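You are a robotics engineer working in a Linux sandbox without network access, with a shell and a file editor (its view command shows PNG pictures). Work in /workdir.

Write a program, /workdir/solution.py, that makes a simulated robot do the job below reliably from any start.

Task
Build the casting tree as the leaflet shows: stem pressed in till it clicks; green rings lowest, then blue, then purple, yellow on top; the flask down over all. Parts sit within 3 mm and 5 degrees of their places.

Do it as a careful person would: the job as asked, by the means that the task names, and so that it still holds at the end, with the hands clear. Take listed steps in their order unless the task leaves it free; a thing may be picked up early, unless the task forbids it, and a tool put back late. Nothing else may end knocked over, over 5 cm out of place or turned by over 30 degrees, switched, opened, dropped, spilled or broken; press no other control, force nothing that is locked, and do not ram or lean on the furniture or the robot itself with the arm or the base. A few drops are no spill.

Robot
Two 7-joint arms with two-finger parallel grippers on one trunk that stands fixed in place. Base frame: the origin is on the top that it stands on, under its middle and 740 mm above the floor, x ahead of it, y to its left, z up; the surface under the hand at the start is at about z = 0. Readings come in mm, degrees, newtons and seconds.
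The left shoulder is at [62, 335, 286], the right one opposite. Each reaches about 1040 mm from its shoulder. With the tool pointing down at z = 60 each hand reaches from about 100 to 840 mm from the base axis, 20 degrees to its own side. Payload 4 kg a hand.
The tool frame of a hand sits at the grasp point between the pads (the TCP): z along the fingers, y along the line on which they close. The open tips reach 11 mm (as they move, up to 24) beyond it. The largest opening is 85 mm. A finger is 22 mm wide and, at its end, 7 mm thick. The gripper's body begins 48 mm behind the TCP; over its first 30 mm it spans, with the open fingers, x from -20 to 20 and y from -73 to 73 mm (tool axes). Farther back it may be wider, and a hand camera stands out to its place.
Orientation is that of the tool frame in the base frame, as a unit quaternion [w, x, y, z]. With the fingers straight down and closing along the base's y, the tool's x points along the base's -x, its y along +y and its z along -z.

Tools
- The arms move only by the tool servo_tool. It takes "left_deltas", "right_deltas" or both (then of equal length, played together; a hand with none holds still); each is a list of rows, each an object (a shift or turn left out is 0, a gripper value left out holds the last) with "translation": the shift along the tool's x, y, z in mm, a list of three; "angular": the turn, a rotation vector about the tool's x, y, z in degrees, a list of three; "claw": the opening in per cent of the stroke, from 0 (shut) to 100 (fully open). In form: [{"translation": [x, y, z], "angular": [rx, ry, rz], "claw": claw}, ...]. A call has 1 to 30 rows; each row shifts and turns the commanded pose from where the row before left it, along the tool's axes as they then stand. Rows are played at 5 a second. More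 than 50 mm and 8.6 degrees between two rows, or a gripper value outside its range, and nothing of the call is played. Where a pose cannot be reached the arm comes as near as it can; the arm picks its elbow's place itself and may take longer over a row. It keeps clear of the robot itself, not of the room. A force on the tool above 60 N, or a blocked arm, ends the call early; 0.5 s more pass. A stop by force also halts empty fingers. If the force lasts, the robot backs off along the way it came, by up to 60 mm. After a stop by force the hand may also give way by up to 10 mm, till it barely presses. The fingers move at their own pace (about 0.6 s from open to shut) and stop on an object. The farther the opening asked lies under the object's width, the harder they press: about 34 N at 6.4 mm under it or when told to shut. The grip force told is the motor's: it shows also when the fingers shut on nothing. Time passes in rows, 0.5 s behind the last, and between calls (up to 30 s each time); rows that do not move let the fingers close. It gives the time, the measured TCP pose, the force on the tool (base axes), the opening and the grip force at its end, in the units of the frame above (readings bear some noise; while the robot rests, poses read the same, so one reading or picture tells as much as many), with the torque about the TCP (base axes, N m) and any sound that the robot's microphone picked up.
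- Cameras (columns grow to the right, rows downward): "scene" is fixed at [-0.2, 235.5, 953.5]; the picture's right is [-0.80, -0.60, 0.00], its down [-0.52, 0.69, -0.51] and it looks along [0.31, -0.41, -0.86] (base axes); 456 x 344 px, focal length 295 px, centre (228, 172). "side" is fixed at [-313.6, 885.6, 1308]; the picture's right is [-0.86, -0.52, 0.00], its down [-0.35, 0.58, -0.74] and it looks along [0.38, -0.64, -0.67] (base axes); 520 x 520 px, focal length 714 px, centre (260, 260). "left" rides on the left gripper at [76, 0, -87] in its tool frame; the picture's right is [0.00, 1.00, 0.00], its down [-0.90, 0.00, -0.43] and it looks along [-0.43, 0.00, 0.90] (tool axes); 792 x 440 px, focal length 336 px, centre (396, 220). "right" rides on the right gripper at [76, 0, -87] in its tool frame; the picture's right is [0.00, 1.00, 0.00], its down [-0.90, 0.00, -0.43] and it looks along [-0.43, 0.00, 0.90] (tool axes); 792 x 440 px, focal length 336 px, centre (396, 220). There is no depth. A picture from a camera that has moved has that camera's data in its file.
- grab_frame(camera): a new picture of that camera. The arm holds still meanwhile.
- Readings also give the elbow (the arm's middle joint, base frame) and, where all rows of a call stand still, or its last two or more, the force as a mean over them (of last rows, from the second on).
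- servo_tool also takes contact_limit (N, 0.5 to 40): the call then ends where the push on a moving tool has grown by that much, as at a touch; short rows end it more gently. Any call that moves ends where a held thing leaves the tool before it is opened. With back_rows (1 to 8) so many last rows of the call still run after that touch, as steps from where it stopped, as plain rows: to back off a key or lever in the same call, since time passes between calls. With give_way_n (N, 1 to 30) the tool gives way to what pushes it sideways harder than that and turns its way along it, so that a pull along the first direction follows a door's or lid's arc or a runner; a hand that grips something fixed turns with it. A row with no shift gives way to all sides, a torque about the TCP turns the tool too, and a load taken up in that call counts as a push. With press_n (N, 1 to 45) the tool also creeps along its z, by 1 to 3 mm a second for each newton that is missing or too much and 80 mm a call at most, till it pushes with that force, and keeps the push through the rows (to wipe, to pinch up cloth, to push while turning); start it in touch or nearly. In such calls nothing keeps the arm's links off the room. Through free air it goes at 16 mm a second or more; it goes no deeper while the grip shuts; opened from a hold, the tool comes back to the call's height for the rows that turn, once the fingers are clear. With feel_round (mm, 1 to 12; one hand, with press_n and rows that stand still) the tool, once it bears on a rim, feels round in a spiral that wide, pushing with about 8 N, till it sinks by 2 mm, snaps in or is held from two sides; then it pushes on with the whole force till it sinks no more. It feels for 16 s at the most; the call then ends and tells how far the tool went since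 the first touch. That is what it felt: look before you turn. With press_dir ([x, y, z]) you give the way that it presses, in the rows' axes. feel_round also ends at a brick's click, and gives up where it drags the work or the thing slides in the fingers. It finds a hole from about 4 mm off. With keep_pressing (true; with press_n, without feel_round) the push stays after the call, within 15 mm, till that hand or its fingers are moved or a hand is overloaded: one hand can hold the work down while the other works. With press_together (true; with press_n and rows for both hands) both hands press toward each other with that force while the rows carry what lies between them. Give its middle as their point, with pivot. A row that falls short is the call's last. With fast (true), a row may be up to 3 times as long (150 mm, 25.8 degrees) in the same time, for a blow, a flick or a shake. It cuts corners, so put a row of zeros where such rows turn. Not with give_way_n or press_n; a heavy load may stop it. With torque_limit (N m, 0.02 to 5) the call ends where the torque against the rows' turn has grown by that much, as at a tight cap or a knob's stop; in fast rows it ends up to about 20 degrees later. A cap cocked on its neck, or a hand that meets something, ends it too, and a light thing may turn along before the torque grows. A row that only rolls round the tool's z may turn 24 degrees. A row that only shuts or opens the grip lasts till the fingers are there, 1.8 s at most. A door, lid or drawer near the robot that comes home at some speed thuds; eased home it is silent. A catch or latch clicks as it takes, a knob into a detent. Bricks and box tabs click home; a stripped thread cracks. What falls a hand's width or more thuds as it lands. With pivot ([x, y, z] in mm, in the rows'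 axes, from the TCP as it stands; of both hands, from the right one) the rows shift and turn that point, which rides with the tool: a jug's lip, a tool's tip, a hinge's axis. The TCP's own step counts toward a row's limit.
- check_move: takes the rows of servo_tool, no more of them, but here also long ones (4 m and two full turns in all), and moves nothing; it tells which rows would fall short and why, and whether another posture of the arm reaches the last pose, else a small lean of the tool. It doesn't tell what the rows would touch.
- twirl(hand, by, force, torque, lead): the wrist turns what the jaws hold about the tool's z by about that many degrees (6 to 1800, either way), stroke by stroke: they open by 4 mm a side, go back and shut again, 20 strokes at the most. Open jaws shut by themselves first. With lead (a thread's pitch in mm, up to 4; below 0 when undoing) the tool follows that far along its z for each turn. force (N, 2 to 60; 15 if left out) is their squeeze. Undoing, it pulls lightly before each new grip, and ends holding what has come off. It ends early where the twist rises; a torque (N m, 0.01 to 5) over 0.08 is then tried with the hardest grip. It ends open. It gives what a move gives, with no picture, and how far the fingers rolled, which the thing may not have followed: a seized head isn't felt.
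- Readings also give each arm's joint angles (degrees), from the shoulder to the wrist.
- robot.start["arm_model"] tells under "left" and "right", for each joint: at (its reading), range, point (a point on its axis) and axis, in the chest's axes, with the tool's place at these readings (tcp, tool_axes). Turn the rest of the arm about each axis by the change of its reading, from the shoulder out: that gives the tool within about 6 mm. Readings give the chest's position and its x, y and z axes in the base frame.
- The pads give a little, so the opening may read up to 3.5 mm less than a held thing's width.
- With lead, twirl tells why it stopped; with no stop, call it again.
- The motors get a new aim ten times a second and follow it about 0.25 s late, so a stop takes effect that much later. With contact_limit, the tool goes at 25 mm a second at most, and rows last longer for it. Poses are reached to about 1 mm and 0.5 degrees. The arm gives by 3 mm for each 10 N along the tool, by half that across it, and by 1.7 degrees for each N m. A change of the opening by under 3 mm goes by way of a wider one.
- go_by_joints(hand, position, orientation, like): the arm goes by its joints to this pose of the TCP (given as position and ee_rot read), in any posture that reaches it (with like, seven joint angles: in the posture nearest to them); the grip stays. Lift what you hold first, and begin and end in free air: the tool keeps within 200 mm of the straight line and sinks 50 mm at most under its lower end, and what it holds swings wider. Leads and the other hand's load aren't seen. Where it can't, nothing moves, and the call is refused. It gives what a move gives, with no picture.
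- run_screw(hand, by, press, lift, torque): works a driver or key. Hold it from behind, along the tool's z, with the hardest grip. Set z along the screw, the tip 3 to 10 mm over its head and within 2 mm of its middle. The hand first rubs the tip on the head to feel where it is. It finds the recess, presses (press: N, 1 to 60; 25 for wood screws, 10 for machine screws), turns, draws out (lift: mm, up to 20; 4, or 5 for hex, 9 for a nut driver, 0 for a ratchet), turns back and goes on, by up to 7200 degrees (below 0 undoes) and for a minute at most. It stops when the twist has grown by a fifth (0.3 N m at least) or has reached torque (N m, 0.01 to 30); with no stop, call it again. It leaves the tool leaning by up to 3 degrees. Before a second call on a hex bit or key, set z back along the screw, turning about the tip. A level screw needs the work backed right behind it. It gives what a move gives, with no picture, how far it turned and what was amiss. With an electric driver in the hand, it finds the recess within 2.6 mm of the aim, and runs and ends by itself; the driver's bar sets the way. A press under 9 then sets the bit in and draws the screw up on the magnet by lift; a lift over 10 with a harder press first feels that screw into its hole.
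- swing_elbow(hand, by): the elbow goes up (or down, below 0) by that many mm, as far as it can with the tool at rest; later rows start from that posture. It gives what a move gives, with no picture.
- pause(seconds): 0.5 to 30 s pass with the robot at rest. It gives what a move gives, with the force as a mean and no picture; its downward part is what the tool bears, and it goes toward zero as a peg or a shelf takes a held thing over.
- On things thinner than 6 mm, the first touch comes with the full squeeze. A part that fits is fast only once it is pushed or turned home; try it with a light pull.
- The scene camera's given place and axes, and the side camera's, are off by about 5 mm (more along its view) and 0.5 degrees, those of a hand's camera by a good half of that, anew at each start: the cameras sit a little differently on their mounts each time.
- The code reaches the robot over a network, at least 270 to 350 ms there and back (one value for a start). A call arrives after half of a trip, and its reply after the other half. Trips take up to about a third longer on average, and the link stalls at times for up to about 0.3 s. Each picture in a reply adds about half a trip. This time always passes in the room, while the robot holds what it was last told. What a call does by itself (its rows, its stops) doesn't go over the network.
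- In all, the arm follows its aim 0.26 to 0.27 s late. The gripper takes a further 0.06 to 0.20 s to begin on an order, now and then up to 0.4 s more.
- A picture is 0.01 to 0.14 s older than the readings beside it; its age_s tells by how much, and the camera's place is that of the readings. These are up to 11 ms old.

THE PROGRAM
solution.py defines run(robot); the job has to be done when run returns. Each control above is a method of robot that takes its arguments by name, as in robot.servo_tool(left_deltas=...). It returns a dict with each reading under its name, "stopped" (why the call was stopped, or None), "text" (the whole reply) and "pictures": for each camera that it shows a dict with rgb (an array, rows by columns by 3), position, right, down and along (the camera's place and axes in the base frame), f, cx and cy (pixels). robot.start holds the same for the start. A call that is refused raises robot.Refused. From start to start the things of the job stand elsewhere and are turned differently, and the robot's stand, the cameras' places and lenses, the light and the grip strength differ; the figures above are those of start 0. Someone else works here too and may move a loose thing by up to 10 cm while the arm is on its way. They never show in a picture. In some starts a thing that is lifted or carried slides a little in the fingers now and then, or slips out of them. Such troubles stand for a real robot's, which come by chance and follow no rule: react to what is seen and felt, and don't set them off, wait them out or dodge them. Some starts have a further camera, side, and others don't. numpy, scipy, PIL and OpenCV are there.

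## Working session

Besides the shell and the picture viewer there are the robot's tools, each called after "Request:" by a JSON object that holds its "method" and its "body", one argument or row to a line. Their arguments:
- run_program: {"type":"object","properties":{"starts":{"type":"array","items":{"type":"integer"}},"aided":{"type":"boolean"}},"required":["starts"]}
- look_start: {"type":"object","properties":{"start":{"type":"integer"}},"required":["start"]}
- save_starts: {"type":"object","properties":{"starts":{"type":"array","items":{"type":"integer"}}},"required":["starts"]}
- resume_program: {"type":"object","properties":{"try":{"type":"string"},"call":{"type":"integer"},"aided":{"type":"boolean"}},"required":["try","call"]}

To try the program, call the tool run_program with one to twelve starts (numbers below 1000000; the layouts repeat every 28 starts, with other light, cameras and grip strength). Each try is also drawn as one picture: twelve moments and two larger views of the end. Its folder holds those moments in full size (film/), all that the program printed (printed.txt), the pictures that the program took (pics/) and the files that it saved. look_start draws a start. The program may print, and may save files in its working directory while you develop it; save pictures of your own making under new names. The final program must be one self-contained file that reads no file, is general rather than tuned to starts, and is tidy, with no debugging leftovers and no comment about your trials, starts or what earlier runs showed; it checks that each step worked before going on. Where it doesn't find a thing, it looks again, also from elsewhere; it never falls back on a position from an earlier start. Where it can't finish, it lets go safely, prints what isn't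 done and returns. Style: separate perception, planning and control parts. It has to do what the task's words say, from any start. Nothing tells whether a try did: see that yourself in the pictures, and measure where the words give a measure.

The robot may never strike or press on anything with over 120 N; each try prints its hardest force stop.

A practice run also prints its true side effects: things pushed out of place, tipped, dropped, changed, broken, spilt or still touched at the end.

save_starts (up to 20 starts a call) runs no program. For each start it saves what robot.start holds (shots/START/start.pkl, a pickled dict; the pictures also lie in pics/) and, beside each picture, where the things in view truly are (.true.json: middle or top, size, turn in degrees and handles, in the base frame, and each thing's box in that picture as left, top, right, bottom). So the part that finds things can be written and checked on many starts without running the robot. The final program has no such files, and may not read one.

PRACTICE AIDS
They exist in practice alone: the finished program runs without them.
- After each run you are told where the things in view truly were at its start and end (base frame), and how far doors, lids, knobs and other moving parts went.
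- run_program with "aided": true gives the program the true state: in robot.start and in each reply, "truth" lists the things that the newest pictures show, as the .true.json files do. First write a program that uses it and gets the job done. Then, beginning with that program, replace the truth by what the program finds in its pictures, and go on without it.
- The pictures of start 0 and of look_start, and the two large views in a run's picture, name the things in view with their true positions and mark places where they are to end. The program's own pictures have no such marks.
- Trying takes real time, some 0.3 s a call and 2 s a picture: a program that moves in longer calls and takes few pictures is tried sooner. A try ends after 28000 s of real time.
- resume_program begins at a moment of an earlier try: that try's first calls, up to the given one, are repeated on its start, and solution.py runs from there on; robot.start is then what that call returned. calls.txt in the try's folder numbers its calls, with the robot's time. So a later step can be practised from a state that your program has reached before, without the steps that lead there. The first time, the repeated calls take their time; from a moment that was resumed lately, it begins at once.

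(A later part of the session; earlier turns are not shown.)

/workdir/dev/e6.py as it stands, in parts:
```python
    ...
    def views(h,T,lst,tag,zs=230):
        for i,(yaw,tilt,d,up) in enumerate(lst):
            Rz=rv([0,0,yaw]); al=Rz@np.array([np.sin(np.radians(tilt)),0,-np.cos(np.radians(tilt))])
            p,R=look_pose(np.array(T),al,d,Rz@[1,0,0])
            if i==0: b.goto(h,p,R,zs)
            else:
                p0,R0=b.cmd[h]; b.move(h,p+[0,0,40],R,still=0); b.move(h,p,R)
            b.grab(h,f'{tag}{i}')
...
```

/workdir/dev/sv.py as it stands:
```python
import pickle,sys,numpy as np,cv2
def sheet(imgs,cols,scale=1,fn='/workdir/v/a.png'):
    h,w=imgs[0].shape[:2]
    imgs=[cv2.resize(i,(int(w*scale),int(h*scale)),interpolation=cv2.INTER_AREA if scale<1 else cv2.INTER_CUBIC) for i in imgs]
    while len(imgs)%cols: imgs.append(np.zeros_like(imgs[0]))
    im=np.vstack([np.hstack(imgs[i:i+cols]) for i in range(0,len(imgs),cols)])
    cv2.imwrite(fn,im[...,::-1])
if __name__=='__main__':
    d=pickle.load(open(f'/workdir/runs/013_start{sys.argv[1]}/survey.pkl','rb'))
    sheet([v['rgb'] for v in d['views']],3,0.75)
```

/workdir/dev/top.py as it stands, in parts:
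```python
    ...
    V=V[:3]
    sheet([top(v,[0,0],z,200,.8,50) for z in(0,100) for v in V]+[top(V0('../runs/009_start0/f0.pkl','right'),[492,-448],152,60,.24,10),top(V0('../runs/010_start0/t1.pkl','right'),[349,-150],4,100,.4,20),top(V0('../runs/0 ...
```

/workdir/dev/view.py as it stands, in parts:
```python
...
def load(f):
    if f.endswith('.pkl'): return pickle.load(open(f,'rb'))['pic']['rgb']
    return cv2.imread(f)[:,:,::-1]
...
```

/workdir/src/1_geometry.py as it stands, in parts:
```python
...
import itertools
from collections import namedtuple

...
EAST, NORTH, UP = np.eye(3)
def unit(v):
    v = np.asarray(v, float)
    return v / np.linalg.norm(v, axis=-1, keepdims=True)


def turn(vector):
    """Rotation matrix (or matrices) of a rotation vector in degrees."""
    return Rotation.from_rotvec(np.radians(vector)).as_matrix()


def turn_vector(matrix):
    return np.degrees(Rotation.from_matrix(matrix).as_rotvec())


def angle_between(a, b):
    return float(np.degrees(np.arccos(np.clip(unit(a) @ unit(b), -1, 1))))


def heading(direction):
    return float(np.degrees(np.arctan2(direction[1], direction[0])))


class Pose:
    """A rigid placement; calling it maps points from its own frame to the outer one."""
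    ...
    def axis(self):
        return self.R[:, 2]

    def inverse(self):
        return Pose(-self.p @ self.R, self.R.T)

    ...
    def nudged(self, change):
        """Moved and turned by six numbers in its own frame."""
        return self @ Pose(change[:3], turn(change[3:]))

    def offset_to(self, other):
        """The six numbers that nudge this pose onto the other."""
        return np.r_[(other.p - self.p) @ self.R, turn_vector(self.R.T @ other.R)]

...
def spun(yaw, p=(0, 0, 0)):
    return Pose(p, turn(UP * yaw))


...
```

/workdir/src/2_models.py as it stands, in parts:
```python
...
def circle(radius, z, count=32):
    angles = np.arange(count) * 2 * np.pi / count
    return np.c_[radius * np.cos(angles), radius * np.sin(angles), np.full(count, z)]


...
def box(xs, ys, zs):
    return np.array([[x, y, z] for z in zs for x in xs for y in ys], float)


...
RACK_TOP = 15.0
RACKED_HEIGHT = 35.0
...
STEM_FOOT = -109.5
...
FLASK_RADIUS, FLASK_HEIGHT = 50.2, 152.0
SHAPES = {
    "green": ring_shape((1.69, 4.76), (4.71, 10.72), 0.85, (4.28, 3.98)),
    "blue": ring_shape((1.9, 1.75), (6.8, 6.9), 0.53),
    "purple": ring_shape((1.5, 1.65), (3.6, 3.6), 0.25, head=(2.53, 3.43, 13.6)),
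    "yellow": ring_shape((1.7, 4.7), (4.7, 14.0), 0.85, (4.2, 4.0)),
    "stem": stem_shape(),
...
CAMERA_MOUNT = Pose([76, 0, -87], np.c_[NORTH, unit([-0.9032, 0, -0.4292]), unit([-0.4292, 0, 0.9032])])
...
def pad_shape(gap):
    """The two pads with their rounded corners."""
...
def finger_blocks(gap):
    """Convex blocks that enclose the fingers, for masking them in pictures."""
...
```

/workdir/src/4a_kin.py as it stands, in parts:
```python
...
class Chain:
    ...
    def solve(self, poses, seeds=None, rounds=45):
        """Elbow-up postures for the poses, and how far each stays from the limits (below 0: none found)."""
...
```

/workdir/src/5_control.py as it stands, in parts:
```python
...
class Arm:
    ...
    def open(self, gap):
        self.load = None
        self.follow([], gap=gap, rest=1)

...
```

View /workdir/v/a.png

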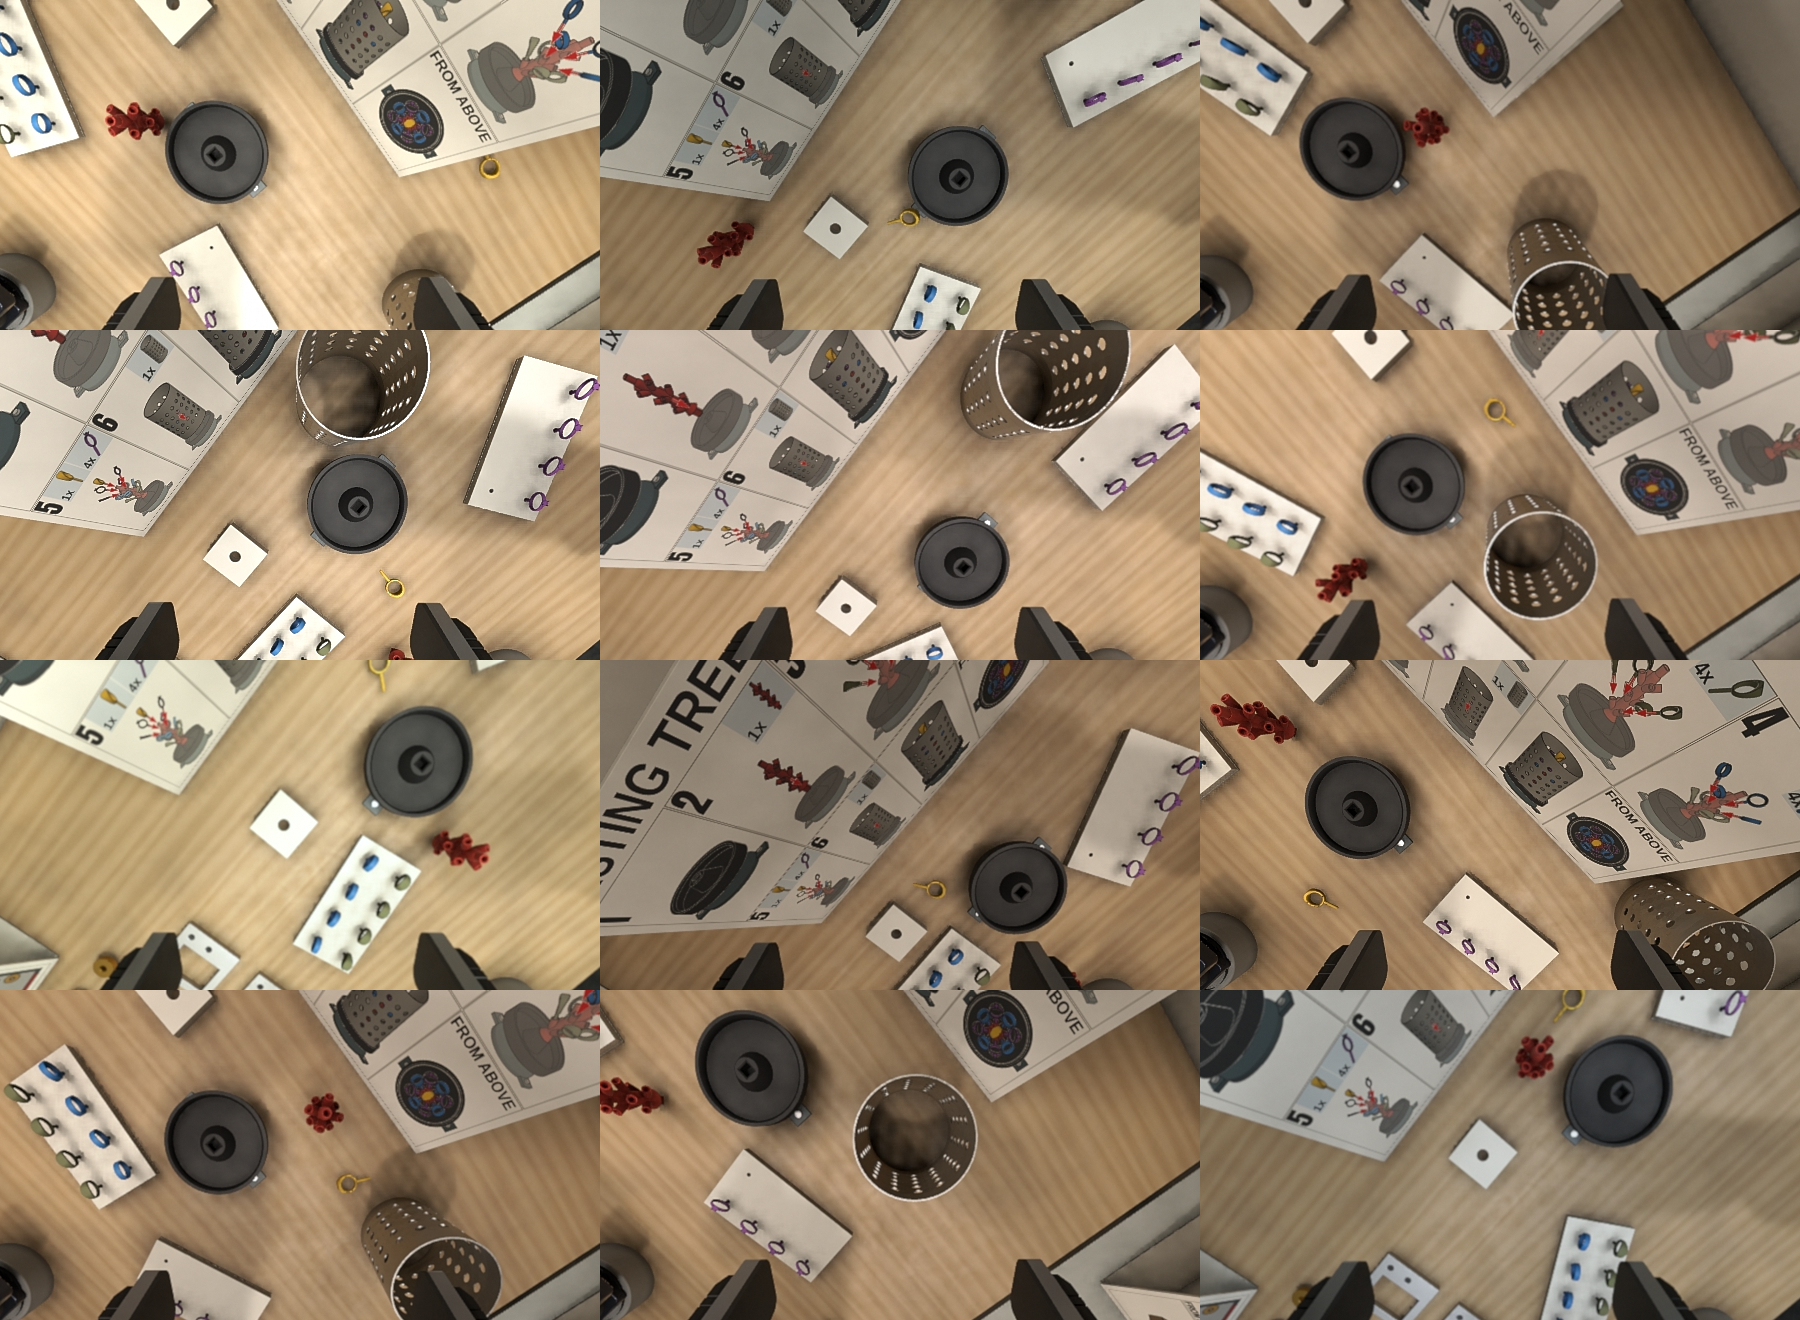

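```bash
cd /workdir; cat > src/3a_camera.py <<'E'
# ======================================================================================
# Perception: cameras and colours
# ======================================================================================

BENCH = np.array([[-50.0, -580.0], [690.0, 440.0]])
WOOD = np.array([190.0, 150.0, 110.0])


def sample(image, pixels, outside=0.0):
    """The image's values at pixels of any shape."""
    flat = np.asarray(pixels, np.float32).reshape(-1, 2)
    padded = np.resize(flat, (len(flat) // 1000 + 1, 1000, 2))
    values = cv2.remap(image, padded, None, cv2.INTER_LINEAR, borderValue=(outside,) * 3)
    return values.reshape(-1, *image.shape[2:])[:len(flat)].reshape(pixels.shape[:-1] + image.shape[2:])


def ramp(values, low, high):
    return np.clip((values - low) / (high - low), 0, 1)


def paint(canvas, outlines, value=1):
    """Fills the convex hull of each set of pixels."""
    for pixels in outlines:
        hull = cv2.convexHull(np.round(np.clip(pixels, -9999, 9999) * 16).astype(np.int32))
        cv2.fillConvexPoly(canvas, hull, value, shift=4)
    return canvas


class Camera:
    """A hand's camera, with what has been learnt about its mount and its colours."""

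    def __init__(self):
        self.mount = CAMERA_MOUNT
        self.wood = WOOD
        self.offsets = []

    def view(self, picture, tool_position, gap):
        axes = Rotation.from_matrix(np.c_[picture["right"], picture["down"], picture["along"]]).as_matrix()
        tool = Pose(picture["position"], axes) @ CAMERA_MOUNT.inverse()
        self.offsets.append(tool.p - tool_position)
        tool.p = (tool.p - np.mean(self.offsets, 0) + tool_position) / 2
        return View(self, picture["rgb"], picture["f"], (picture["cx"], picture["cy"]), tool, gap)


class View:
    """One picture, with the pose of the tool that took it."""

    def __init__(self, camera, rgb, focal, centre, tool, gap):
        self.camera, self.rgb, self.tool, self.gap = camera, np.asarray(rgb), tool, gap
        self.focal, self.centre = focal, np.array(centre) - 0.5
        self.maps = {}

    @property
    def pose(self):
        return self.tool @ self.camera.mount

    def project(self, points):
        local = self.pose.inverse()(points)
        return local[..., :2] / local[..., 2:].clip(1) * self.focal + self.centre

    def rays(self, pixels):
        flat = (np.asarray(pixels) - self.centre) / self.focal
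        return unit(np.concatenate([flat, np.ones_like(flat[..., :1])], -1)) @ self.pose.R.T

    def at_height(self, pixels, z):
        rays = self.rays(pixels)
        return self.pose.p + rays * (z - self.pose.p[2]) / np.minimum(rays[..., 2:], -1e-3)

    def distance(self, point):
        return float(np.linalg.norm(point - self.pose.p))

    def blank(self):
        return np.zeros(self.rgb.shape[:2], np.uint8)

    @cached_property
    def image(self):
        return self.rgb.astype(np.float32)

    @cached_property
    def unhidden(self):
        """1 where the picture shows something other than the hand's own fingers."""
        fingers = paint(self.blank(), [self.project(self.tool(block)) for block in finger_blocks(self.gap)])
        return 1 - cv2.dilate(fingers, np.ones((3, 3))).astype(np.float32)

    def shows(self, points):
        return sample(self.unhidden, self.project(points)) > 0.99

    def tint(self, kind):
        """How much each pixel has the colour of this kind of thing, from 0 to 1."""
        if kind not in self.maps:
            light = cv2.GaussianBlur(self.image, (0, 0), 0.6) * (WOOD / self.camera.wood) + 4
            r, g, b = np.log(light).transpose(2, 0, 1)
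            self.maps[kind] = np.minimum.reduce(TINTS[kind](r - g, b - g, light.mean(2))).astype(np.float32)
        return self.maps[kind]


E
cat > src/3b_calib.py <<'E'
# ======================================================================================
# Perception: outlines, and the calibration of a camera
# ======================================================================================

def outline(shape, pose, view, spacing=1.5):
    """Points on the shape's outline (in its own frame), with their outward directions in the picture."""
    pixels = view.project(pose(shape.corners))
    low = pixels.min(0).clip(-50, 900) - 4
    pixels = pixels - low
    size = (pixels.max(0).clip(4, 1000) + 4).astype(int) * 3
    ends = np.cumsum([len(piece) for piece in shape.pieces])
    parts = np.split(pixels, ends[:-1])
    filled = paint(np.zeros(size[::-1], np.uint8), [3 * part for part in parts])
    hulls = [cv2.convexHull(part.astype(np.float32), returnPoints=False)[:, 0] + end - len(part)
             for part, end in zip(parts, ends)]
    a, b = np.concatenate(hulls), np.concatenate([np.roll(hull, -1) for hull in hulls])
    along = pixels[b] - pixels[a]
    lengths = np.linalg.norm(along, axis=1).clip(1e-6)
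    run = np.r_[0, np.cumsum(lengths)]
    marks = np.arange(spacing / 2, run[-1], spacing)
    side = np.searchsorted(run, marks) - 1
    share = ((marks - run[side]) / lengths[side])[:, None]
    normals = along[side, ::-1] * [1, -1] / lengths[side, None]
    points = shape.corners[a[side]] * (1 - share) + shape.corners[b[side]] * share
    beyond = (view.project(pose(points)) - low)[:, None] + normals[:, None] * np.array([[0.6], [1.5], [2.5]])
    outer = sample(filled, np.round(3 * beyond)).max(1) == 0
    return points[outer], normals[outer]


def find_edges(view, tint, pixels, normals, reach):
    """Where the tint falls off along each normal, to a fraction of a pixel; and which are clear."""
    steps = np.arange(-reach - 2, reach + 2.01, 0.5)
    profile = sample(tint, pixels[:, None] + normals[:, None] * steps[:, None])
    fall = np.lib.stride_tricks.sliding_window_view(profile, 9, axis=1) @ np.sign(4 - np.arange(9)) / 4
    best = np.argmax(fall - 0.15 * np.abs(steps[4:-4]) / reach, 1)
    offsets = steps[4:-4][best]
    for _ in range(2):
        across = offsets[:, None] + np.arange(-1.75, 1.76, 0.25)
        colours = sample(view.image, pixels[:, None] + normals[:, None] * across[..., None])
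        colours -= colours[:, -1:].copy()
        contrast = np.linalg.norm(colours[:, 0], axis=1)
        inner = np.einsum("ijk,ik->ij", colours, colours[:, 0]) / contrast.clip(1)[:, None] ** 2
        offsets = offsets + np.clip((inner[:, 1:-1].sum(1) + 0.5) * 0.25 - 1.75, -1, 1)
    clear = (fall[np.arange(len(best)), best] > 0.35) & (contrast > 10)
    return pixels + normals * offsets[:, None], clear


def match_views(views):
    """Pairs of pixels that show the same spot in two views, as (view, pixels, view, pixels)."""
    sift, features, pairs = cv2.SIFT_create(1500, contrastThreshold=0.015, enable_precise_upscale=True), [], []
    for view in views:
        mask = cv2.erode(view.unhidden, np.ones((15, 15))).astype(np.uint8)
        spots, marks = sift.detectAndCompute(cv2.cvtColor(view.rgb, cv2.COLOR_RGB2GRAY), mask)
        if len(spots) > 20:
            features.append((view, np.array([spot.pt for spot in spots]), marks))
    for (a, spots_a, marks_a), (b, spots_b, marks_b) in itertools.combinations(features, 2):
        good = [m for m, other in cv2.BFMatcher().knnMatch(marks_a, marks_b, k=2) if m.distance < 0.72 * other.distance]
        if len(good) > 5:
            pair = a, spots_a[[m.queryIdx for m in good]], b, spots_b[[m.trainIdx for m in good]]
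            miss, points, sine = cross_rays(*pair)
            keep = (np.abs(miss) < 9) & (sine > 0.08) & (np.abs(points[:, 2] - 130) < 155)
            if keep.sum() > 5:
                pairs.append((a, pair[1][keep], b, pair[3][keep]))
    return pairs


def cross_rays(a, pixels_a, b, pixels_b):
    """By how much the rays miss each other, where they come nearest, and the sine between them."""
    rays_a, rays_b, base = a.rays(pixels_a), b.rays(pixels_b), b.pose.p - a.pose.p
    normals = np.cross(rays_a, rays_b)
    sine = np.linalg.norm(normals, axis=-1).clip(1e-6)
    reach = (np.cross(base, rays_b) * normals).sum(-1) / sine ** 2
    return normals @ base / sine, a.pose.p + rays_a * reach[..., None], sine


def pad_edges(view, reach):
    """Points of the open pads (base frame), their normals in the picture, and where they are seen."""
    points, normals = outline(pad_shape(view.gap), view.tool, view)
    keep = ((np.abs(points[:, 1]) < view.gap / 2 + 1) & (points[:, 2] > -22)) | (points[:, 2] > 3)
    points, normals = view.tool(points[keep]), normals[keep]
    darkness = -np.log(view.image.mean(2) + 15) / 0.7
    found, clear = find_edges(view, darkness, view.project(points), normals, reach)
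    return view, points[clear], normals[clear], found[clear]


def calibrate(views):
    """Learns a camera's mount from how its views fit together and show the pads, and the bench's colour."""
    camera, pairs, change = views[0].camera, match_views(views), np.zeros(6)

    def errors(change):
        camera.mount = CAMERA_MOUNT.nudged(change)
        misses = [cross_rays(*pair)[0] * min(1, (25 / len(pair[1])) ** 0.5) for pair in pairs]
        edges = [((view.project(points) - found) * normals).sum(1) * 0.5 for view, points, normals, found in pads]
        return np.concatenate(misses + edges + [change * [0.05, 0.05, 0.05, 0.5, 0.5, 0.5]])

    for reach, softness in ((0, 2.0), (0, 0.5), (8, 0.6), (3, 0.4), (1.5, 0.3)):
        pads = [pad_edges(view, reach) for view in views if reach]
        change = least_squares(errors, change, loss="cauchy", f_scale=softness, max_nfev=15).x
        camera.mount = CAMERA_MOUNT.nudged(change)
    grid = np.stack(np.meshgrid(np.arange(60, 520, 8), np.arange(-450, 250, 8), 0.0), -1).reshape(-1, 3)
    colours = np.concatenate([sample(view.image, view.project(grid[view.shows(grid)])) for view in views])
    warm = (colours[:, 0] > 1.25 * colours[:, 2]) & (colours[:, 0] > 40) & (colours[:, 0] < 250)
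    camera.wood = np.median(colours[warm], 0)
    for view in views:
        view.maps.clear()
        vars(view).pop("unhidden", None)


E
sed -i 's/^from collections import namedtuple/from collections import namedtuple\nfrom functools import cached_property/' src/1_geometry.py
cat > dev/S.py <<'E'
"""loads the source parts and survey data"""
import glob,pickle,sys,time,os
import numpy as np
np.set_printoptions(suppress=True,precision=2,linewidth=170)
for _f in sorted(glob.glob('/workdir/src/[0-9]*.py')): exec(compile(open(_f).read(),_f,'exec'))
from sv import sheet
STARTS=(2,3,6,7,8,10,11,12,18,23,25,27)
def survey(s,cal=True):
    d=pickle.load(open(f'/workdir/runs/013_start{s}/survey.pkl','rb')); cams={n:Camera() for n in('left','right')}; V=[]; T={}
    for v in d['views']:
        w=View(cams[v['name']],v['rgb'],v['f'],(396,220),Pose(v['p'],v['R']),v['gap']); w.name=v['name']; V.append(w)
        for t in v['truth']: T[(t['name'],tuple(np.round(np.array(t['centre'])/6)))]=t
    fn=f'/workdir/dev/cal{s}.pkl'
    if cal and os.path.exists(fn):
        for n,(p,R,w) in pickle.load(open(fn,'rb')).items(): cams[n].mount=Pose(p,R); cams[n].wood=w
    else:
        for n in cams: calibrate([v for v in V if v.name==n])
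        pickle.dump({n:(c.mount.p,c.mount.R,c.wood) for n,c in cams.items()},open(fn,'wb'))
    return V,list(T.values()),d['start']
KIND={'signet ring pattern':'green','plain band pattern':'blue','claw ring pattern':'purple','crest ring pattern':'yellow','wax stem':'stem','casting flask':'flask'}
def tpose(t):
    k=KIND[t['name']]; c=np.array(t['centre']); R=turn(UP*t['yaw'])@turn(EAST*t['tilt'])
    up={'stem':51.5,'flask':76}.get(k,9 if k!='blue' else 10)
    return k,Pose(c+R[:,2]*up,R)
def draw(v,shape,pose,sc=4,pad=12,col=(0,255,0),size=None):
    uv=v.project(pose(shape.corners)); lo=np.floor(uv.min(0)-pad).astype(int); hi=(uv.max(0)+pad).astype(int)
    if size: sc=size/max(hi-lo); c=(lo+hi)/2; lo=c-size/sc/2; W=(size,size)
    else: W=tuple(((hi-lo)*sc).astype(int))
    im=cv2.warpAffine(v.rgb,np.array([[sc,0,-lo[0]*sc],[0,sc,-lo[1]*sc]],float),W,flags=cv2.INTER_CUBIC)
    P,n=outline(shape,pose,v,1.0)
    for p in np.round((v.project(pose(P))-lo)*sc).astype(int):
        if 0<=p[0]<im.shape[1] and 0<=p[1]<im.shape[0]: im[p[1],p[0]]=col
    return im
E
cat > dev/t1.py <<'E'
from S import *
for s in STARTS:
    t=time.time(); V,T,st=survey(s,False)
    for n,vs in(('right',V[:6]),('left',V[6:])):
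        c=vs[0].camera; pairs=match_views(vs); m=np.concatenate([cross_rays(*p)[0] for p in pairs])
        pe=[pad_edges(v,1.5) for v in vs]; e=np.concatenate([((v.project(P)-f)*n_).sum(1) for v,P,n_,f in pe])
        print(s,n,CAMERA_MOUNT.offset_to(c.mount),c.wood.round(),len(pairs),len(m),np.median(abs(m)).round(2),len(e),np.median(abs(e)).round(2),round(time.time()-t))
E
cd dev; python3 t1.py
```

```text
2 right [-0.93  1.39  0.42 -0.19 -0.32 -0.01] [192. 165. 130.] 15 383 0.4 1277 0.14 11
2 left [ 0.86  1.05  4.5  -0.15  0.01 -0.09] [152. 134. 107.] 15 336 0.54 1339 0.14 13
3 right [-0.3  -1.34  1.47 -0.14 -0.07 -0.04] [197. 166. 123.] 14 422 0.43 1235 0.1 10
3 left [-2.76  0.68  1.56 -0.02 -0.37  0.22] [199. 164. 123.] 15 599 0.38 1275 0.08 13
6 right [-1.8  -1.45 -5.21  0.    0.2   0.08] [163. 139. 107.] 14 332 0.45 1157 0.09 9
6 left [-1.45 -1.28  0.88  0.26  0.09  0.01] [158. 136. 103.] 13 398 0.4 1287 0.09 12
7 right [ 1.97 -0.4  -1.59  0.07  0.23  0.22] [154. 125.  92.] 13 276 0.67 1257 0.13 10
7 left [-1.76 -2.37 -2.5   0.05 -0.03 -0.07] [169. 136. 101.] 15 464 0.48 1256 0.1 11
8 right [-1.19 -1.36  1.06  0.17 -0.04 -0.02] [190. 161. 123.] 15 369 0.42 1232 0.14 9
8 left [ 0.34  0.71  0.27  0.17  0.02 -0.2 ] [190. 160. 121.] 14 587 0.49 1252 0.09 11
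10 right [ 0.11  0.4   2.34  0.2   0.24 -0.05] [199. 166. 127.] 15 456 0.4 1312 0.09 9
10 left [-2.48 -1.6  -4.16  0.16 -0.14  0.01] [188. 155. 118.] 15 345 0.55 1223 0.12 11
11 right [ 0.5   1.34 -2.61  0.13  0.42  0.32] [180. 147. 110.] 14 269 0.61 1233 0.14 10
11 left [ 2.02 -2.61 -0.16  0.31 -0.01  0.05] [159. 132. 100.] 14 336 0.5 1255 0.13 12
12 right [ 0.2  -1.19 -0.39  0.39 -0.12  0.16] [198. 159. 108.] 15 386 0.32 1256 0.13 10
12 left [-0.92  0.57  0.53  0.11  0.1  -0.06] [198. 172. 126.] 15 453 0.47 1284 0.13 12
18 right [-0.35 -1.71  1.02  0.03 -0.14 -0.2 ] [152. 123.  87.] 15 388 0.62 1242 0.11 9
18 left [ 1.04 -3.56 -2.05 -0.09 -0.45  0.37] [135. 107.  78.] 15 327 0.6 1239 0.11 11
23 right [-1.94  0.3  -3.69 -0.13  0.32  0.03] [157. 125.  90.] 15 316 0.4 1168 0.09 7
23 left [-1.43 -1.52  8.59 -0.02  0.14  0.08] [123. 118.  92.] 14 290 0.67 1399 0.09 8
25 right [ 0.44 -2.03  3.49 -0.04  0.13 -0.21] [154. 123.  90.] 12 246 0.51 1279 0.12 8
25 left [ 2.05 -1.57  3.51 -0.07  0.03  0.07] [152. 122.  87.] 15 473 0.43 1329 0.09 9
27 right [ 1.48  1.58  2.13 -0.07 -0.2   0.17] [155. 125.  92.] 14 381 0.33 1269 0.11 8
27 left [-0.74 -3.76 -0.53  0.11 -0.23  0.32] [160. 137. 104.] 15 525 0.42 1250 0.1 10
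```

```bash
cd /workdir/dev; cat > t2.py <<'E'
from S import *
W=900; im=np.full((W,W*2,3),255,np.uint8)
C={'green':(0,160,0),'blue':(0,80,255),'purple':(170,0,200),'yellow':(230,180,0),'stem':(220,0,0),'wood':(120,80,40),'white':(0,200,200)}
def dot(a,b,L,c):
    for x,y,l in zip(a,b,L):
        i,j=int((x+1)*W/3),int(W-(y+1.8)*W/3)
        if 0<=i<W and 0<=j<W: im[j,i]=c
        i,j=int((x+1)*W/3),int(W-l*W/260)
        if 0<=i<W and 0<=j<W: im[j,W+i]=c
for s in STARTS:
    V,T,st=survey(s)
    for v in V:
        light=cv2.GaussianBlur(v.image,(0,0),0.6)*(WOOD/v.camera.wood)+4; lg=np.log(light); A=lg[...,0]-lg[...,1]; B=lg[...,2]-lg[...,1]; L=light.mean(2)
        grid=np.c_[np.random.uniform([0,-550],[480,280],(300,2)),np.zeros(300)]; uv=v.project(grid[v.shows(grid)])
        dot(sample(A,uv),sample(B,uv),sample(L,uv),C['wood'])
        for t in T:
            if t['name'] not in KIND or 'flask' in t['name']: continue
            k,P=tpose(t)
            if not v.shows(P.p[None])[0] or v.distance(P.p)>480: continue
            m=paint(v.blank(),[v.project(P(p)) for p in SHAPES[k].pieces]); m=cv2.erode(m,np.ones((3,3) if k!='stem' else (7,7)))*v.unhidden
            y,x=np.nonzero(m); j=np.random.permutation(len(x))[:25]; y,x=y[j],x[j]
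            dot(A[y,x],B[y,x],L[y,x],C[k])
for x in np.arange(-1,2,.25):
    for o in(0,W): cv2.putText(im,f'{x:.2f}',(o+int((x+1)*W/3),W-3),0,.4,(0,0,0)); im[::4,o+int((x+1)*W/3)]=150
for y in np.arange(-1.75,1.2,.25): cv2.putText(im,f'{y:.2f}',(0,int(W-(y+1.8)*W/3)),0,.4,(0,0,0)); im[int(W-(y+1.8)*W/3),:W:4]=150
cv2.imwrite('../v/a.png',im[...,::-1])
E
python3 t2.py
```

```text
(no output)
```

View /workdir/v/a.png

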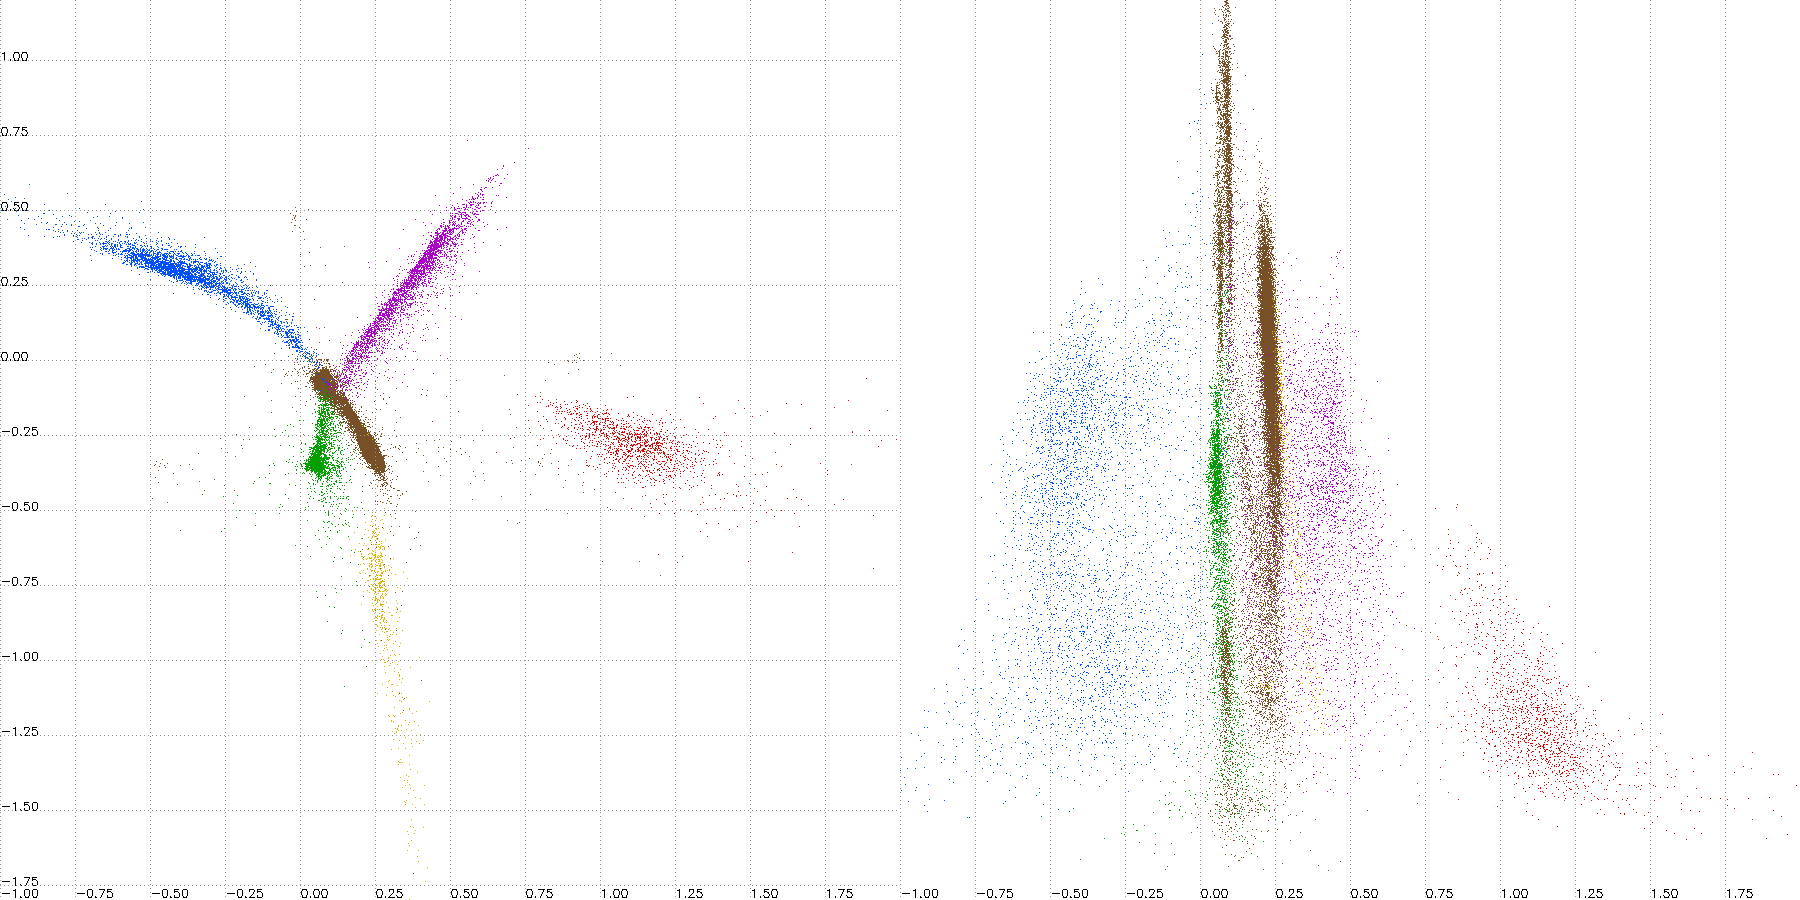

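```bash
cd /workdir; python3 - <<'E'
import re
p='src/3a_camera.py'; s=open(p).read()
s=s.replace('WOOD = np.array([190.0, 150.0, 110.0])\n','''WOOD = np.array([170.0, 147.0, 117.0])

# Each colour is a set of conditions on u = log(red / green), v = log(blue / green) and the brightness.
TINTS = {
    "green": lambda u, v, light: [ramp(-0.6 * v - u, 0.05, 0.14), ramp(v, -0.07, -0.17), ramp(u, 0.11, 0.05)],
    "blue": lambda u, v, light: [ramp(v - u, 0.1, 0.55), ramp(u, 0, -0.2)],
    "purple": lambda u, v, light: [ramp(u + v, 0.1, 0.5), ramp(v, -0.05, 0.15), ramp(u, 0.03, 0.15)],
    "yellow": lambda u, v, light: [ramp(u + v, -0.2, -0.45), ramp(u, 0.02, 0.08), ramp(u, 0.6, 0.4)],
    "stem": lambda u, v, light: [ramp(u + 0.3 * v, 0.25, 0.6), ramp(v - 0.3 * u, 0.05, -0.1)],
    "base": lambda u, v, light: [ramp(light, 105, 80), ramp(v, -0.2, -0.1), ramp(np.abs(u), 0.35, 0.2)],
    "wood": lambda u, v, light: [ramp(np.abs(u + 0.58 * v), 0.07, 0.03), ramp(np.abs(v + 0.25), 0.14, 0.1),
                                 ramp(light, 40, 60)],
    "flask": lambda u, v, light: [ramp(np.log(light / cv2.morphologyEx(light, cv2.MORPH_OPEN, np.ones((7, 7)))),
                                       0.03, 0.25), ramp(v, -0.3, -0.18)],
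}
''')
s=s.replace('''    def shows(self, points):
        return sample(self.unhidden, self.project(points)) > 0.99
''','''    def shows(self, points):
        """Which points are in the picture and clear of the fingers; those between the pads always are."""
        held = np.abs(self.tool.inverse()(points)) < [40, self.gap / 2 - 0.5, 30]
        return (sample(self.unhidden, self.project(points)) > 0.99) | held.all(-1)
''')
open(p,'w').write(s)
E
cat > src/3c_fit.py <<'E'
# ======================================================================================
# Perception: poses of known shapes
# ======================================================================================

Fit = namedtuple("Fit", "pose quality doubt")


def moved(pose, change, axes):
    """The pose shifted along and turned about the given axes, through its own origin."""
    return Pose(pose.p + axes @ change[:3], turn(axes @ change[3:]) @ pose.R)


def facing(views, point, most=6):
    """The nearest views that show the point."""
    return sorted((view for view in views if view.shows(point)), key=lambda view: view.distance(point))[:most]


def search(kind, guesses, views, spread, axes=np.eye(3)):
    """The pose near one of the guesses at which the shape lies best on its own colour."""
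    rng, skin = np.random.default_rng(0), SHAPES[kind].skin
    skin = skin[rng.permutation(len(skin))[:160]]
    p, R = np.array([pose.p for pose in guesses]), np.array([pose.R for pose in guesses])
    for share in (1, 0.7, 0.5, 0.35, 0.25, 0.15, 0.1):
        parents = np.resize(np.arange(len(p)), max(300, 8 * len(p)))
        changes = rng.normal(size=(len(parents), 6)) * spread * share
        changes[:len(p)] = 0
        p, R = p[parents] + changes[:, :3] @ axes.T, turn(changes[:, 3:] @ axes.T) @ R[parents]
        points, score = skin @ R.transpose(0, 2, 1) + p[:, None], 0
        for view in views:
            blur = np.clip(0.4 * share * max(spread[:3]) * view.focal / view.distance(p[0]), 0.7, 12)
            values = sample(cv2.GaussianBlur(view.tint(kind), (0, 0), blur), view.project(points))
            score = score + np.where(view.shows(points), values, 0.3).mean(1)
        best = np.argsort(-score)[:int(30 * share) + 3]
        p, R = p[best], R[best]
    return Pose(p[0], R[0])


def outline_edges(kind, pose, view, reach):
    """The outline's points that the view shows, their normals, where their edges are, and which are clear."""
    points, normals = outline(SHAPES[kind], pose, view)
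    shown = view.shows(pose(points))
    points, normals = points[shown], normals[shown]
    return (points, normals, *find_edges(view, view.tint(kind), view.project(pose(points)), normals, reach))


def rim_edges(kind, pose, view, reach):
    """The same for the flask, whose upper rim shows as a thin bright line."""
    points = circle(FLASK_RADIUS, 0, 240)
    pixels = view.project(pose(points))
    normals = unit(view.project(pose(points * 1.01)) - pixels)
    along = unit(np.roll(pixels, -1, 0) - np.roll(pixels, 1, 0))
    normals = unit(normals - along * (normals * along).sum(1, keepdims=True))
    steps = np.arange(-reach - 5, reach + 5.01, 0.25)
    profile = np.log(sample(view.image, pixels[:, None] + normals[:, None] * steps[:, None]).mean(-1) + 10)
    half = np.clip(view.focal / np.linalg.norm(pose(points) - view.pose.p, axis=1), 1, 2.5)[:, None, None]
    apart = (steps[20:-20, None] - steps) / half
    weights = [np.exp(-(apart - side) ** 2) for side in (0, -2, 2)]
    middle, inside, outside = [(w * profile[:, None]).sum(2) / w.sum(2) for w in weights]
    ridge = middle - np.maximum(inside, outside)
    found = pixels + normals * steps[20:-20][ridge.argmax(1), None]
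    shown = view.shows(pose(points))
    return points[shown], normals[shown], found[shown], ridge.max(1)[shown] > 0.04


def fit(kind, pose, views, slack, axes=np.eye(3), start=None, reaches=(4, 2.5, 1.5, 1.5)):
    """Fits the shape's outline to the views. Slack is how far it may plausibly be off the given pose.

    Quality is the share of the outline that is confirmed; doubt is the spread left in the six numbers.
    """
    change, slack = np.zeros(7), np.r_[slack, 0.3] + 1e-4
    if start is not None:
        change[:6] = np.r_[(start.p - pose.p) @ axes, turn_vector(start.R @ pose.R.T) @ axes]

    def errors(change):
        at = moved(pose, change[:6], axes)
        return np.concatenate([((view.project(at(points)) - found) * normals).sum(1) + change[6]
                               for view, (points, normals, found, _) in zip(views, edges)])

    for reach in reaches:
        measure = rim_edges if kind == "flask" else outline_edges
        edges = [measure(kind, moved(pose, change[:6], axes), view, reach) for view in views]
        clear = np.concatenate([edge[3] for edge in edges] + [np.zeros(0, bool)])
        if clear.sum() < 12:
            return Fit(pose, 0.0, slack[:6])
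        error = errors(change)
        J = np.array([errors(change + step) - error for step in 0.01 * np.eye(7)]).T / 0.01
        for _ in range(5):
            weights = clear / (1 + (error / (0.25 * reach)) ** 2)
            information = (J.T * weights) @ J + np.diag(slack ** -2)
            step = -np.linalg.solve(information, J.T @ (weights * error) + change / slack ** 2)
            change, error = change + step, error + J @ step
    return Fit(moved(pose, change[:6], axes), float(np.mean(clear & (np.abs(error) < 0.8))),
               np.sqrt(np.diag(np.linalg.inv(information)))[:6])


# ======================================================================================
# Perception: finding the things on the bench
# ======================================================================================

RESTING = np.array([1, 1, 0.1, 0.1, 0.1, 1.0])


def bench_grid(cell, z=0.0):
    xs, ys = np.meshgrid(*[np.arange(low, high, cell) for low, high in BENCH.T], indexing="ij")
    return np.stack([xs, ys, np.full_like(xs, z)], -1)


def sweep(kind, views, z, pattern, cell=2.5):
    """Scores for a level pattern (a function of the radius) at height z, all over the bench."""
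    grid = bench_grid(cell, z)
    radii = np.hypot(*np.mgrid[-36:37, -36:37]) * cell
    kernel = pattern(radii).astype(np.float32)
    kernel = np.where(kernel > 0, kernel / kernel[kernel > 0].sum(), kernel / max(-kernel[kernel < 0].sum(), 1e-6))
    total, count = 0, 1.0
    for view in views:
        pixels = view.project(grid)
        shown = sample(view.unhidden, pixels)
        weight = cv2.filter2D(shown, -1, kernel.clip(0)) ** 4
        total = total + weight * np.sqrt(cv2.filter2D(sample(view.tint(kind), pixels) * shown, -1, kernel).clip(0))
        count = count + weight
    return grid, total / count


def peaks(grid, scores, apart, least, most):
    """The places of the highest scores, each the highest within so many cells."""
    top = (scores == ndimage.maximum_filter(scores, 2 * apart + 1)) & (scores > least)
    return grid[top][np.argsort(-scores[top])[:most]]


def lying(p, yaw, tilt=85.0, roll=0.0):
    return Pose(p, turn(UP * yaw) @ turn(EAST * tilt) @ turn(UP * roll))


def ring_at(kind, place, views):
    """The best fit of a ring near a place: upright in a rack, or lying on something."""
    near, fits = facing(views, place), []
    trials = [([lying(place, yaw) for yaw in range(0, 360, 20)], np.array([4, 4, 3, 6, 6, 12.0]))]
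    if place[2] > RACK_TOP + 10:
        trials.append(([spun(yaw, place) for yaw in range(0, 180, 20)], np.array([4, 4, 0.3, 0.3, 0.3, 12])))
    for guesses, spread in trials:
        fits.append(fit(kind, search(kind, guesses, near, spread), near, spread * 0.7, reaches=(2, 1.5)))
    return max(fits, key=lambda found: found.quality + 0.1 * (found.pose.axis[2] > 0.9))


def find_rings(kind, views, most):
    """Fits of the rings of one colour, the best first."""
    sweeps = [sweep(kind, views, z, lambda r: (r < 14) * 1.0 - (np.abs(r - 21) < 3)) for z in (4, 19, RACKED_HEIGHT)]
    grids, scores = map(np.array, zip(*sweeps))
    level = scores.argmax(0)[None]
    grid = np.take_along_axis(grids, level[..., None], 0)[0]
    fits = [ring_at(kind, place, views) for place in peaks(grid, scores.max(0), 7, 0.12, most + 4)]
    kept = []
    for found in sorted(fits, key=lambda found: -found.quality):
        if all(np.linalg.norm(found.pose.p - other.pose.p) > 12 for other in kept):
            kept.append(found)
    return kept


def find_stem(views):
    """The best fit of the stem, standing on its foot or lying."""
    fits = []
    for place in peaks(*sweep("stem", views, 60, lambda r: (r < 14) * 1.0), 12, 0.2, 3):
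        near, spread = facing(views, place), np.array([5, 5, 0.3, 0.2, 0.2, 10])
        guesses = [spun(yaw, np.r_[place[:2], -STEM_FOOT]) for yaw in range(0, 90, 15)]
        fits.append(fit("stem", search("stem", guesses, near, spread), near, spread))
    return max(fits, key=lambda found: found.quality, default=None)


def find_base(views):
    fits = []
    for place in peaks(*sweep("base", views, 40, lambda r: (r < 55) * 1.0 - (np.abs(r - 76) < 8)), 20, 0.3, 3):
        near = facing(views, place)
        first = fit("base", Pose(place * [1, 1, 0]), near, RESTING * 10, reaches=(10, 5, 2)).pose
        tabs = np.concatenate([box((-8, 8), (y, y + 6), (4, 4)) for y in (-66, 60)])
        darkness = [sum(sample(1 - view.tint("wood"), view.project(spun(yaw, first.p)(tabs))).sum() for view in near)
                    for yaw in range(0, 180, 3)]
        fits.append(fit("base", spun(3 * np.argmax(darkness), first.p), near, RESTING * 5))
    return max(fits, key=lambda found: found.quality, default=None)


def find_flask(views):
    pattern = lambda r: (np.abs(r - FLASK_RADIUS) < 2) * 1.0 - (np.abs(np.abs(r - FLASK_RADIUS) - 7) < 2)
    fits = [fit("flask", Pose(place), facing(views, place), RESTING * [5, 5, 5, 5, 5, 0])
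            for place in peaks(*sweep("flask", views, FLASK_HEIGHT, pattern), 10, 0.1, 3)]
    return max(fits, key=lambda found: found.quality, default=None)


E
rm dev/cal*.pkl; cat > dev/t3.py <<'E'
from S import *
for s in (map(int,sys.argv[1:]) if sys.argv[1:] else STARTS):
    V,T,st=survey(s); t0=time.time(); TP=[tpose(t) for t in T if t['name'] in KIND]
    def rep(k,f):
        if f is None: return 'None'
        c=[P for kk,P in TP if kk==k]
        if not c: return f'{f.quality:.2f}@{f.pose.p.round(1)}y{heading(f.pose.R[:,0]):.1f}'
        P=min(c,key=lambda P:np.linalg.norm(P.p-f.pose.p)); d=np.linalg.norm(P.p-f.pose.p); m=90 if k=='stem' else 180
        dy=(heading(f.pose.R[:,0])-heading(P.R[:,0])+m/2)%m-m/2
        return f'{f.quality:.2f}({d:.1f},{dy:.0f},{angle_between(P.axis,f.pose.axis):.0f})' if d<15 else f'{f.quality:.2f}X'
    print(s,'stem',rep('stem',find_stem(V)),'base',rep('base',find_base(V)),'flask',rep('flask',find_flask(V)),round(time.time()-t0))
    for k in('green','blue','purple','yellow'): print('  ',k,*[rep(k,f) for f in find_rings(k,V,4 if k!='yellow' else 1)],round(time.time()-t0))
E
cd dev; export OMP_NUM_THREADS=1 OPENBLAS_NUM_THREADS=1; python3 t3.py 2 3 6 > /tmp/a & python3 t3.py 7 8 23 >/tmp/b; wait; cat /tmp/a /tmp/b
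```

```text
2 stem 0.90(0.7,0,0) base 0.85@[ 350.  -150.6   -1.1]y0.4 flask 0.59(0.5,88,0) 9
   green 0.55(1.5,6,0) 0.44(2.5,14,1) 0.37(3.8,4,51) 0.37(1.9,14,1) 17
   blue 0.72(0.9,-0,1) 0.70(0.6,4,1) 0.70(1.2,3,1) 0.65(1.4,4,1) 0.18X 0.00X 28
   purple 0.78(0.4,-1,0) 0.70(1.3,1,1) 0.65(0.5,-0,0) 0.62(0.9,0,1) 0.17X 0.06X 38
   yellow 0.55(0.5,1,3) 0.26X 0.24X 0.10X 44
3 stem 0.97(0.6,0,0) base 0.85@[349.4 -49.5  -0.7]y0.0 flask 0.85(0.3,-22,1) 6
   green 0.75(0.3,0,1) 0.69(0.5,0,1) 0.67(0.8,1,0) 0.62(0.7,-0,1) 0.06X 14
   blue 0.89(1.3,-1,1) 0.88(1.2,0,0) 0.87(0.6,-0,1) 0.86(1.1,1,1) 0.14X 0.07X 0.00X 0.00X 26
   purple 0.75(1.5,-1,1) 0.71(1.2,-0,1) 0.52(0.9,0,1) 0.29(1.4,-48,1) 0.23X 0.14X 0.00X 0.00X 36
   yellow 0.54(0.9,-1,1) 0.46X 0.07X 41
6 stem 0.98(0.8,1,0) base 0.84@[349.1 -50.2  -0.5]y-0.2 flask 0.79(0.5,-85,0) 5
   green 0.78(1.2,2,1) 0.77(0.6,2,1) 0.72(0.8,2,0) 0.65(0.8,3,1) 0.09X 14
   blue 0.90(0.6,0,1) 0.86(1.0,0,1) 0.84(0.8,0,1) 0.83(0.4,0,1) 0.15X 0.11X 0.00X 0.00X 25
   purple 0.88(0.9,-0,1) 0.83(0.6,-2,0) 0.81(0.3,-1,1) 0.80(1.0,-0,1) 0.28X 0.15X 0.00X 0.00X 33
   yellow 0.58(1.0,3,2) 0.39X 0.08X 38
7 stem 0.91(0.8,-1,0) base 0.84@[299.7  -0.1  -0.8]y-0.0 flask 0.78(0.6,23,0) 10
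   green 0.71(0.8,1,1) 0.64(1.1,6,1) 0.62(0.9,5,1) 0.61(1.4,7,1) 0.08X 20
   blue 0.86(0.8,2,1) 0.85(0.6,-0,1) 0.85(0.9,2,1) 0.84(0.8,2,1) 0.19X 0.16X 0.01X 0.00X 32
   purple 0.71(1.0,0,0) 0.67(0.3,1,1) 0.56(0.7,1,1) 0.23(1.5,-77,0) 0.21X 0.16X 0.00X 42
   yellow 0.45(5.5,8,148) 0.25X 0.04X 48
8 stem 0.91(0.8,-1,0) base 0.73@[349.8 -50.5  -0.9]y0.5 flask 0.68(1.0,-59,0) 7
   green 0.75(1.2,2,1) 0.72(1.1,1,1) 0.70(1.0,5,1) 0.69(0.8,4,1) 0.07X 0.06X 17
   blue 0.87(1.0,1,1) 0.87(0.6,1,1) 0.87(0.7,1,1) 0.86(1.1,1,1) 0.23X 0.07X 0.07X 0.00X 27
   purple 0.68(1.4,0,0) 0.62(1.2,0,1) 0.60(1.1,0,1) 0.60(0.6,0,0) 0.14X 0.14X 0.00X 37
   yellow 0.53(2.3,-0,5) 0.40X 0.08X 42
23 stem 0.95(0.9,0,0) base 0.90@[299.3   0.7  -1.1]y-0.2 flask 0.80(0.4,18,0) 5
   green 0.81(0.1,1,0) 0.79(0.6,2,1) 0.77(0.6,1,0) 0.76(0.3,1,1) 0.09X 0.07X 0.07X 16
   blue 0.86(1.0,2,1) 0.86(1.1,0,1) 0.86(1.1,1,1) 0.84(0.7,3,1) 0.13X 0.11X 0.08X 0.00X 24
   purple 0.89(0.9,-1,0) 0.87(1.1,-1,1) 0.86(0.6,-0,1) 0.81(0.8,-1,1) 0.19X 0.14X 0.00X 31
   yellow 0.58(1.7,-5,6) 0.31X 0.05X 36
```

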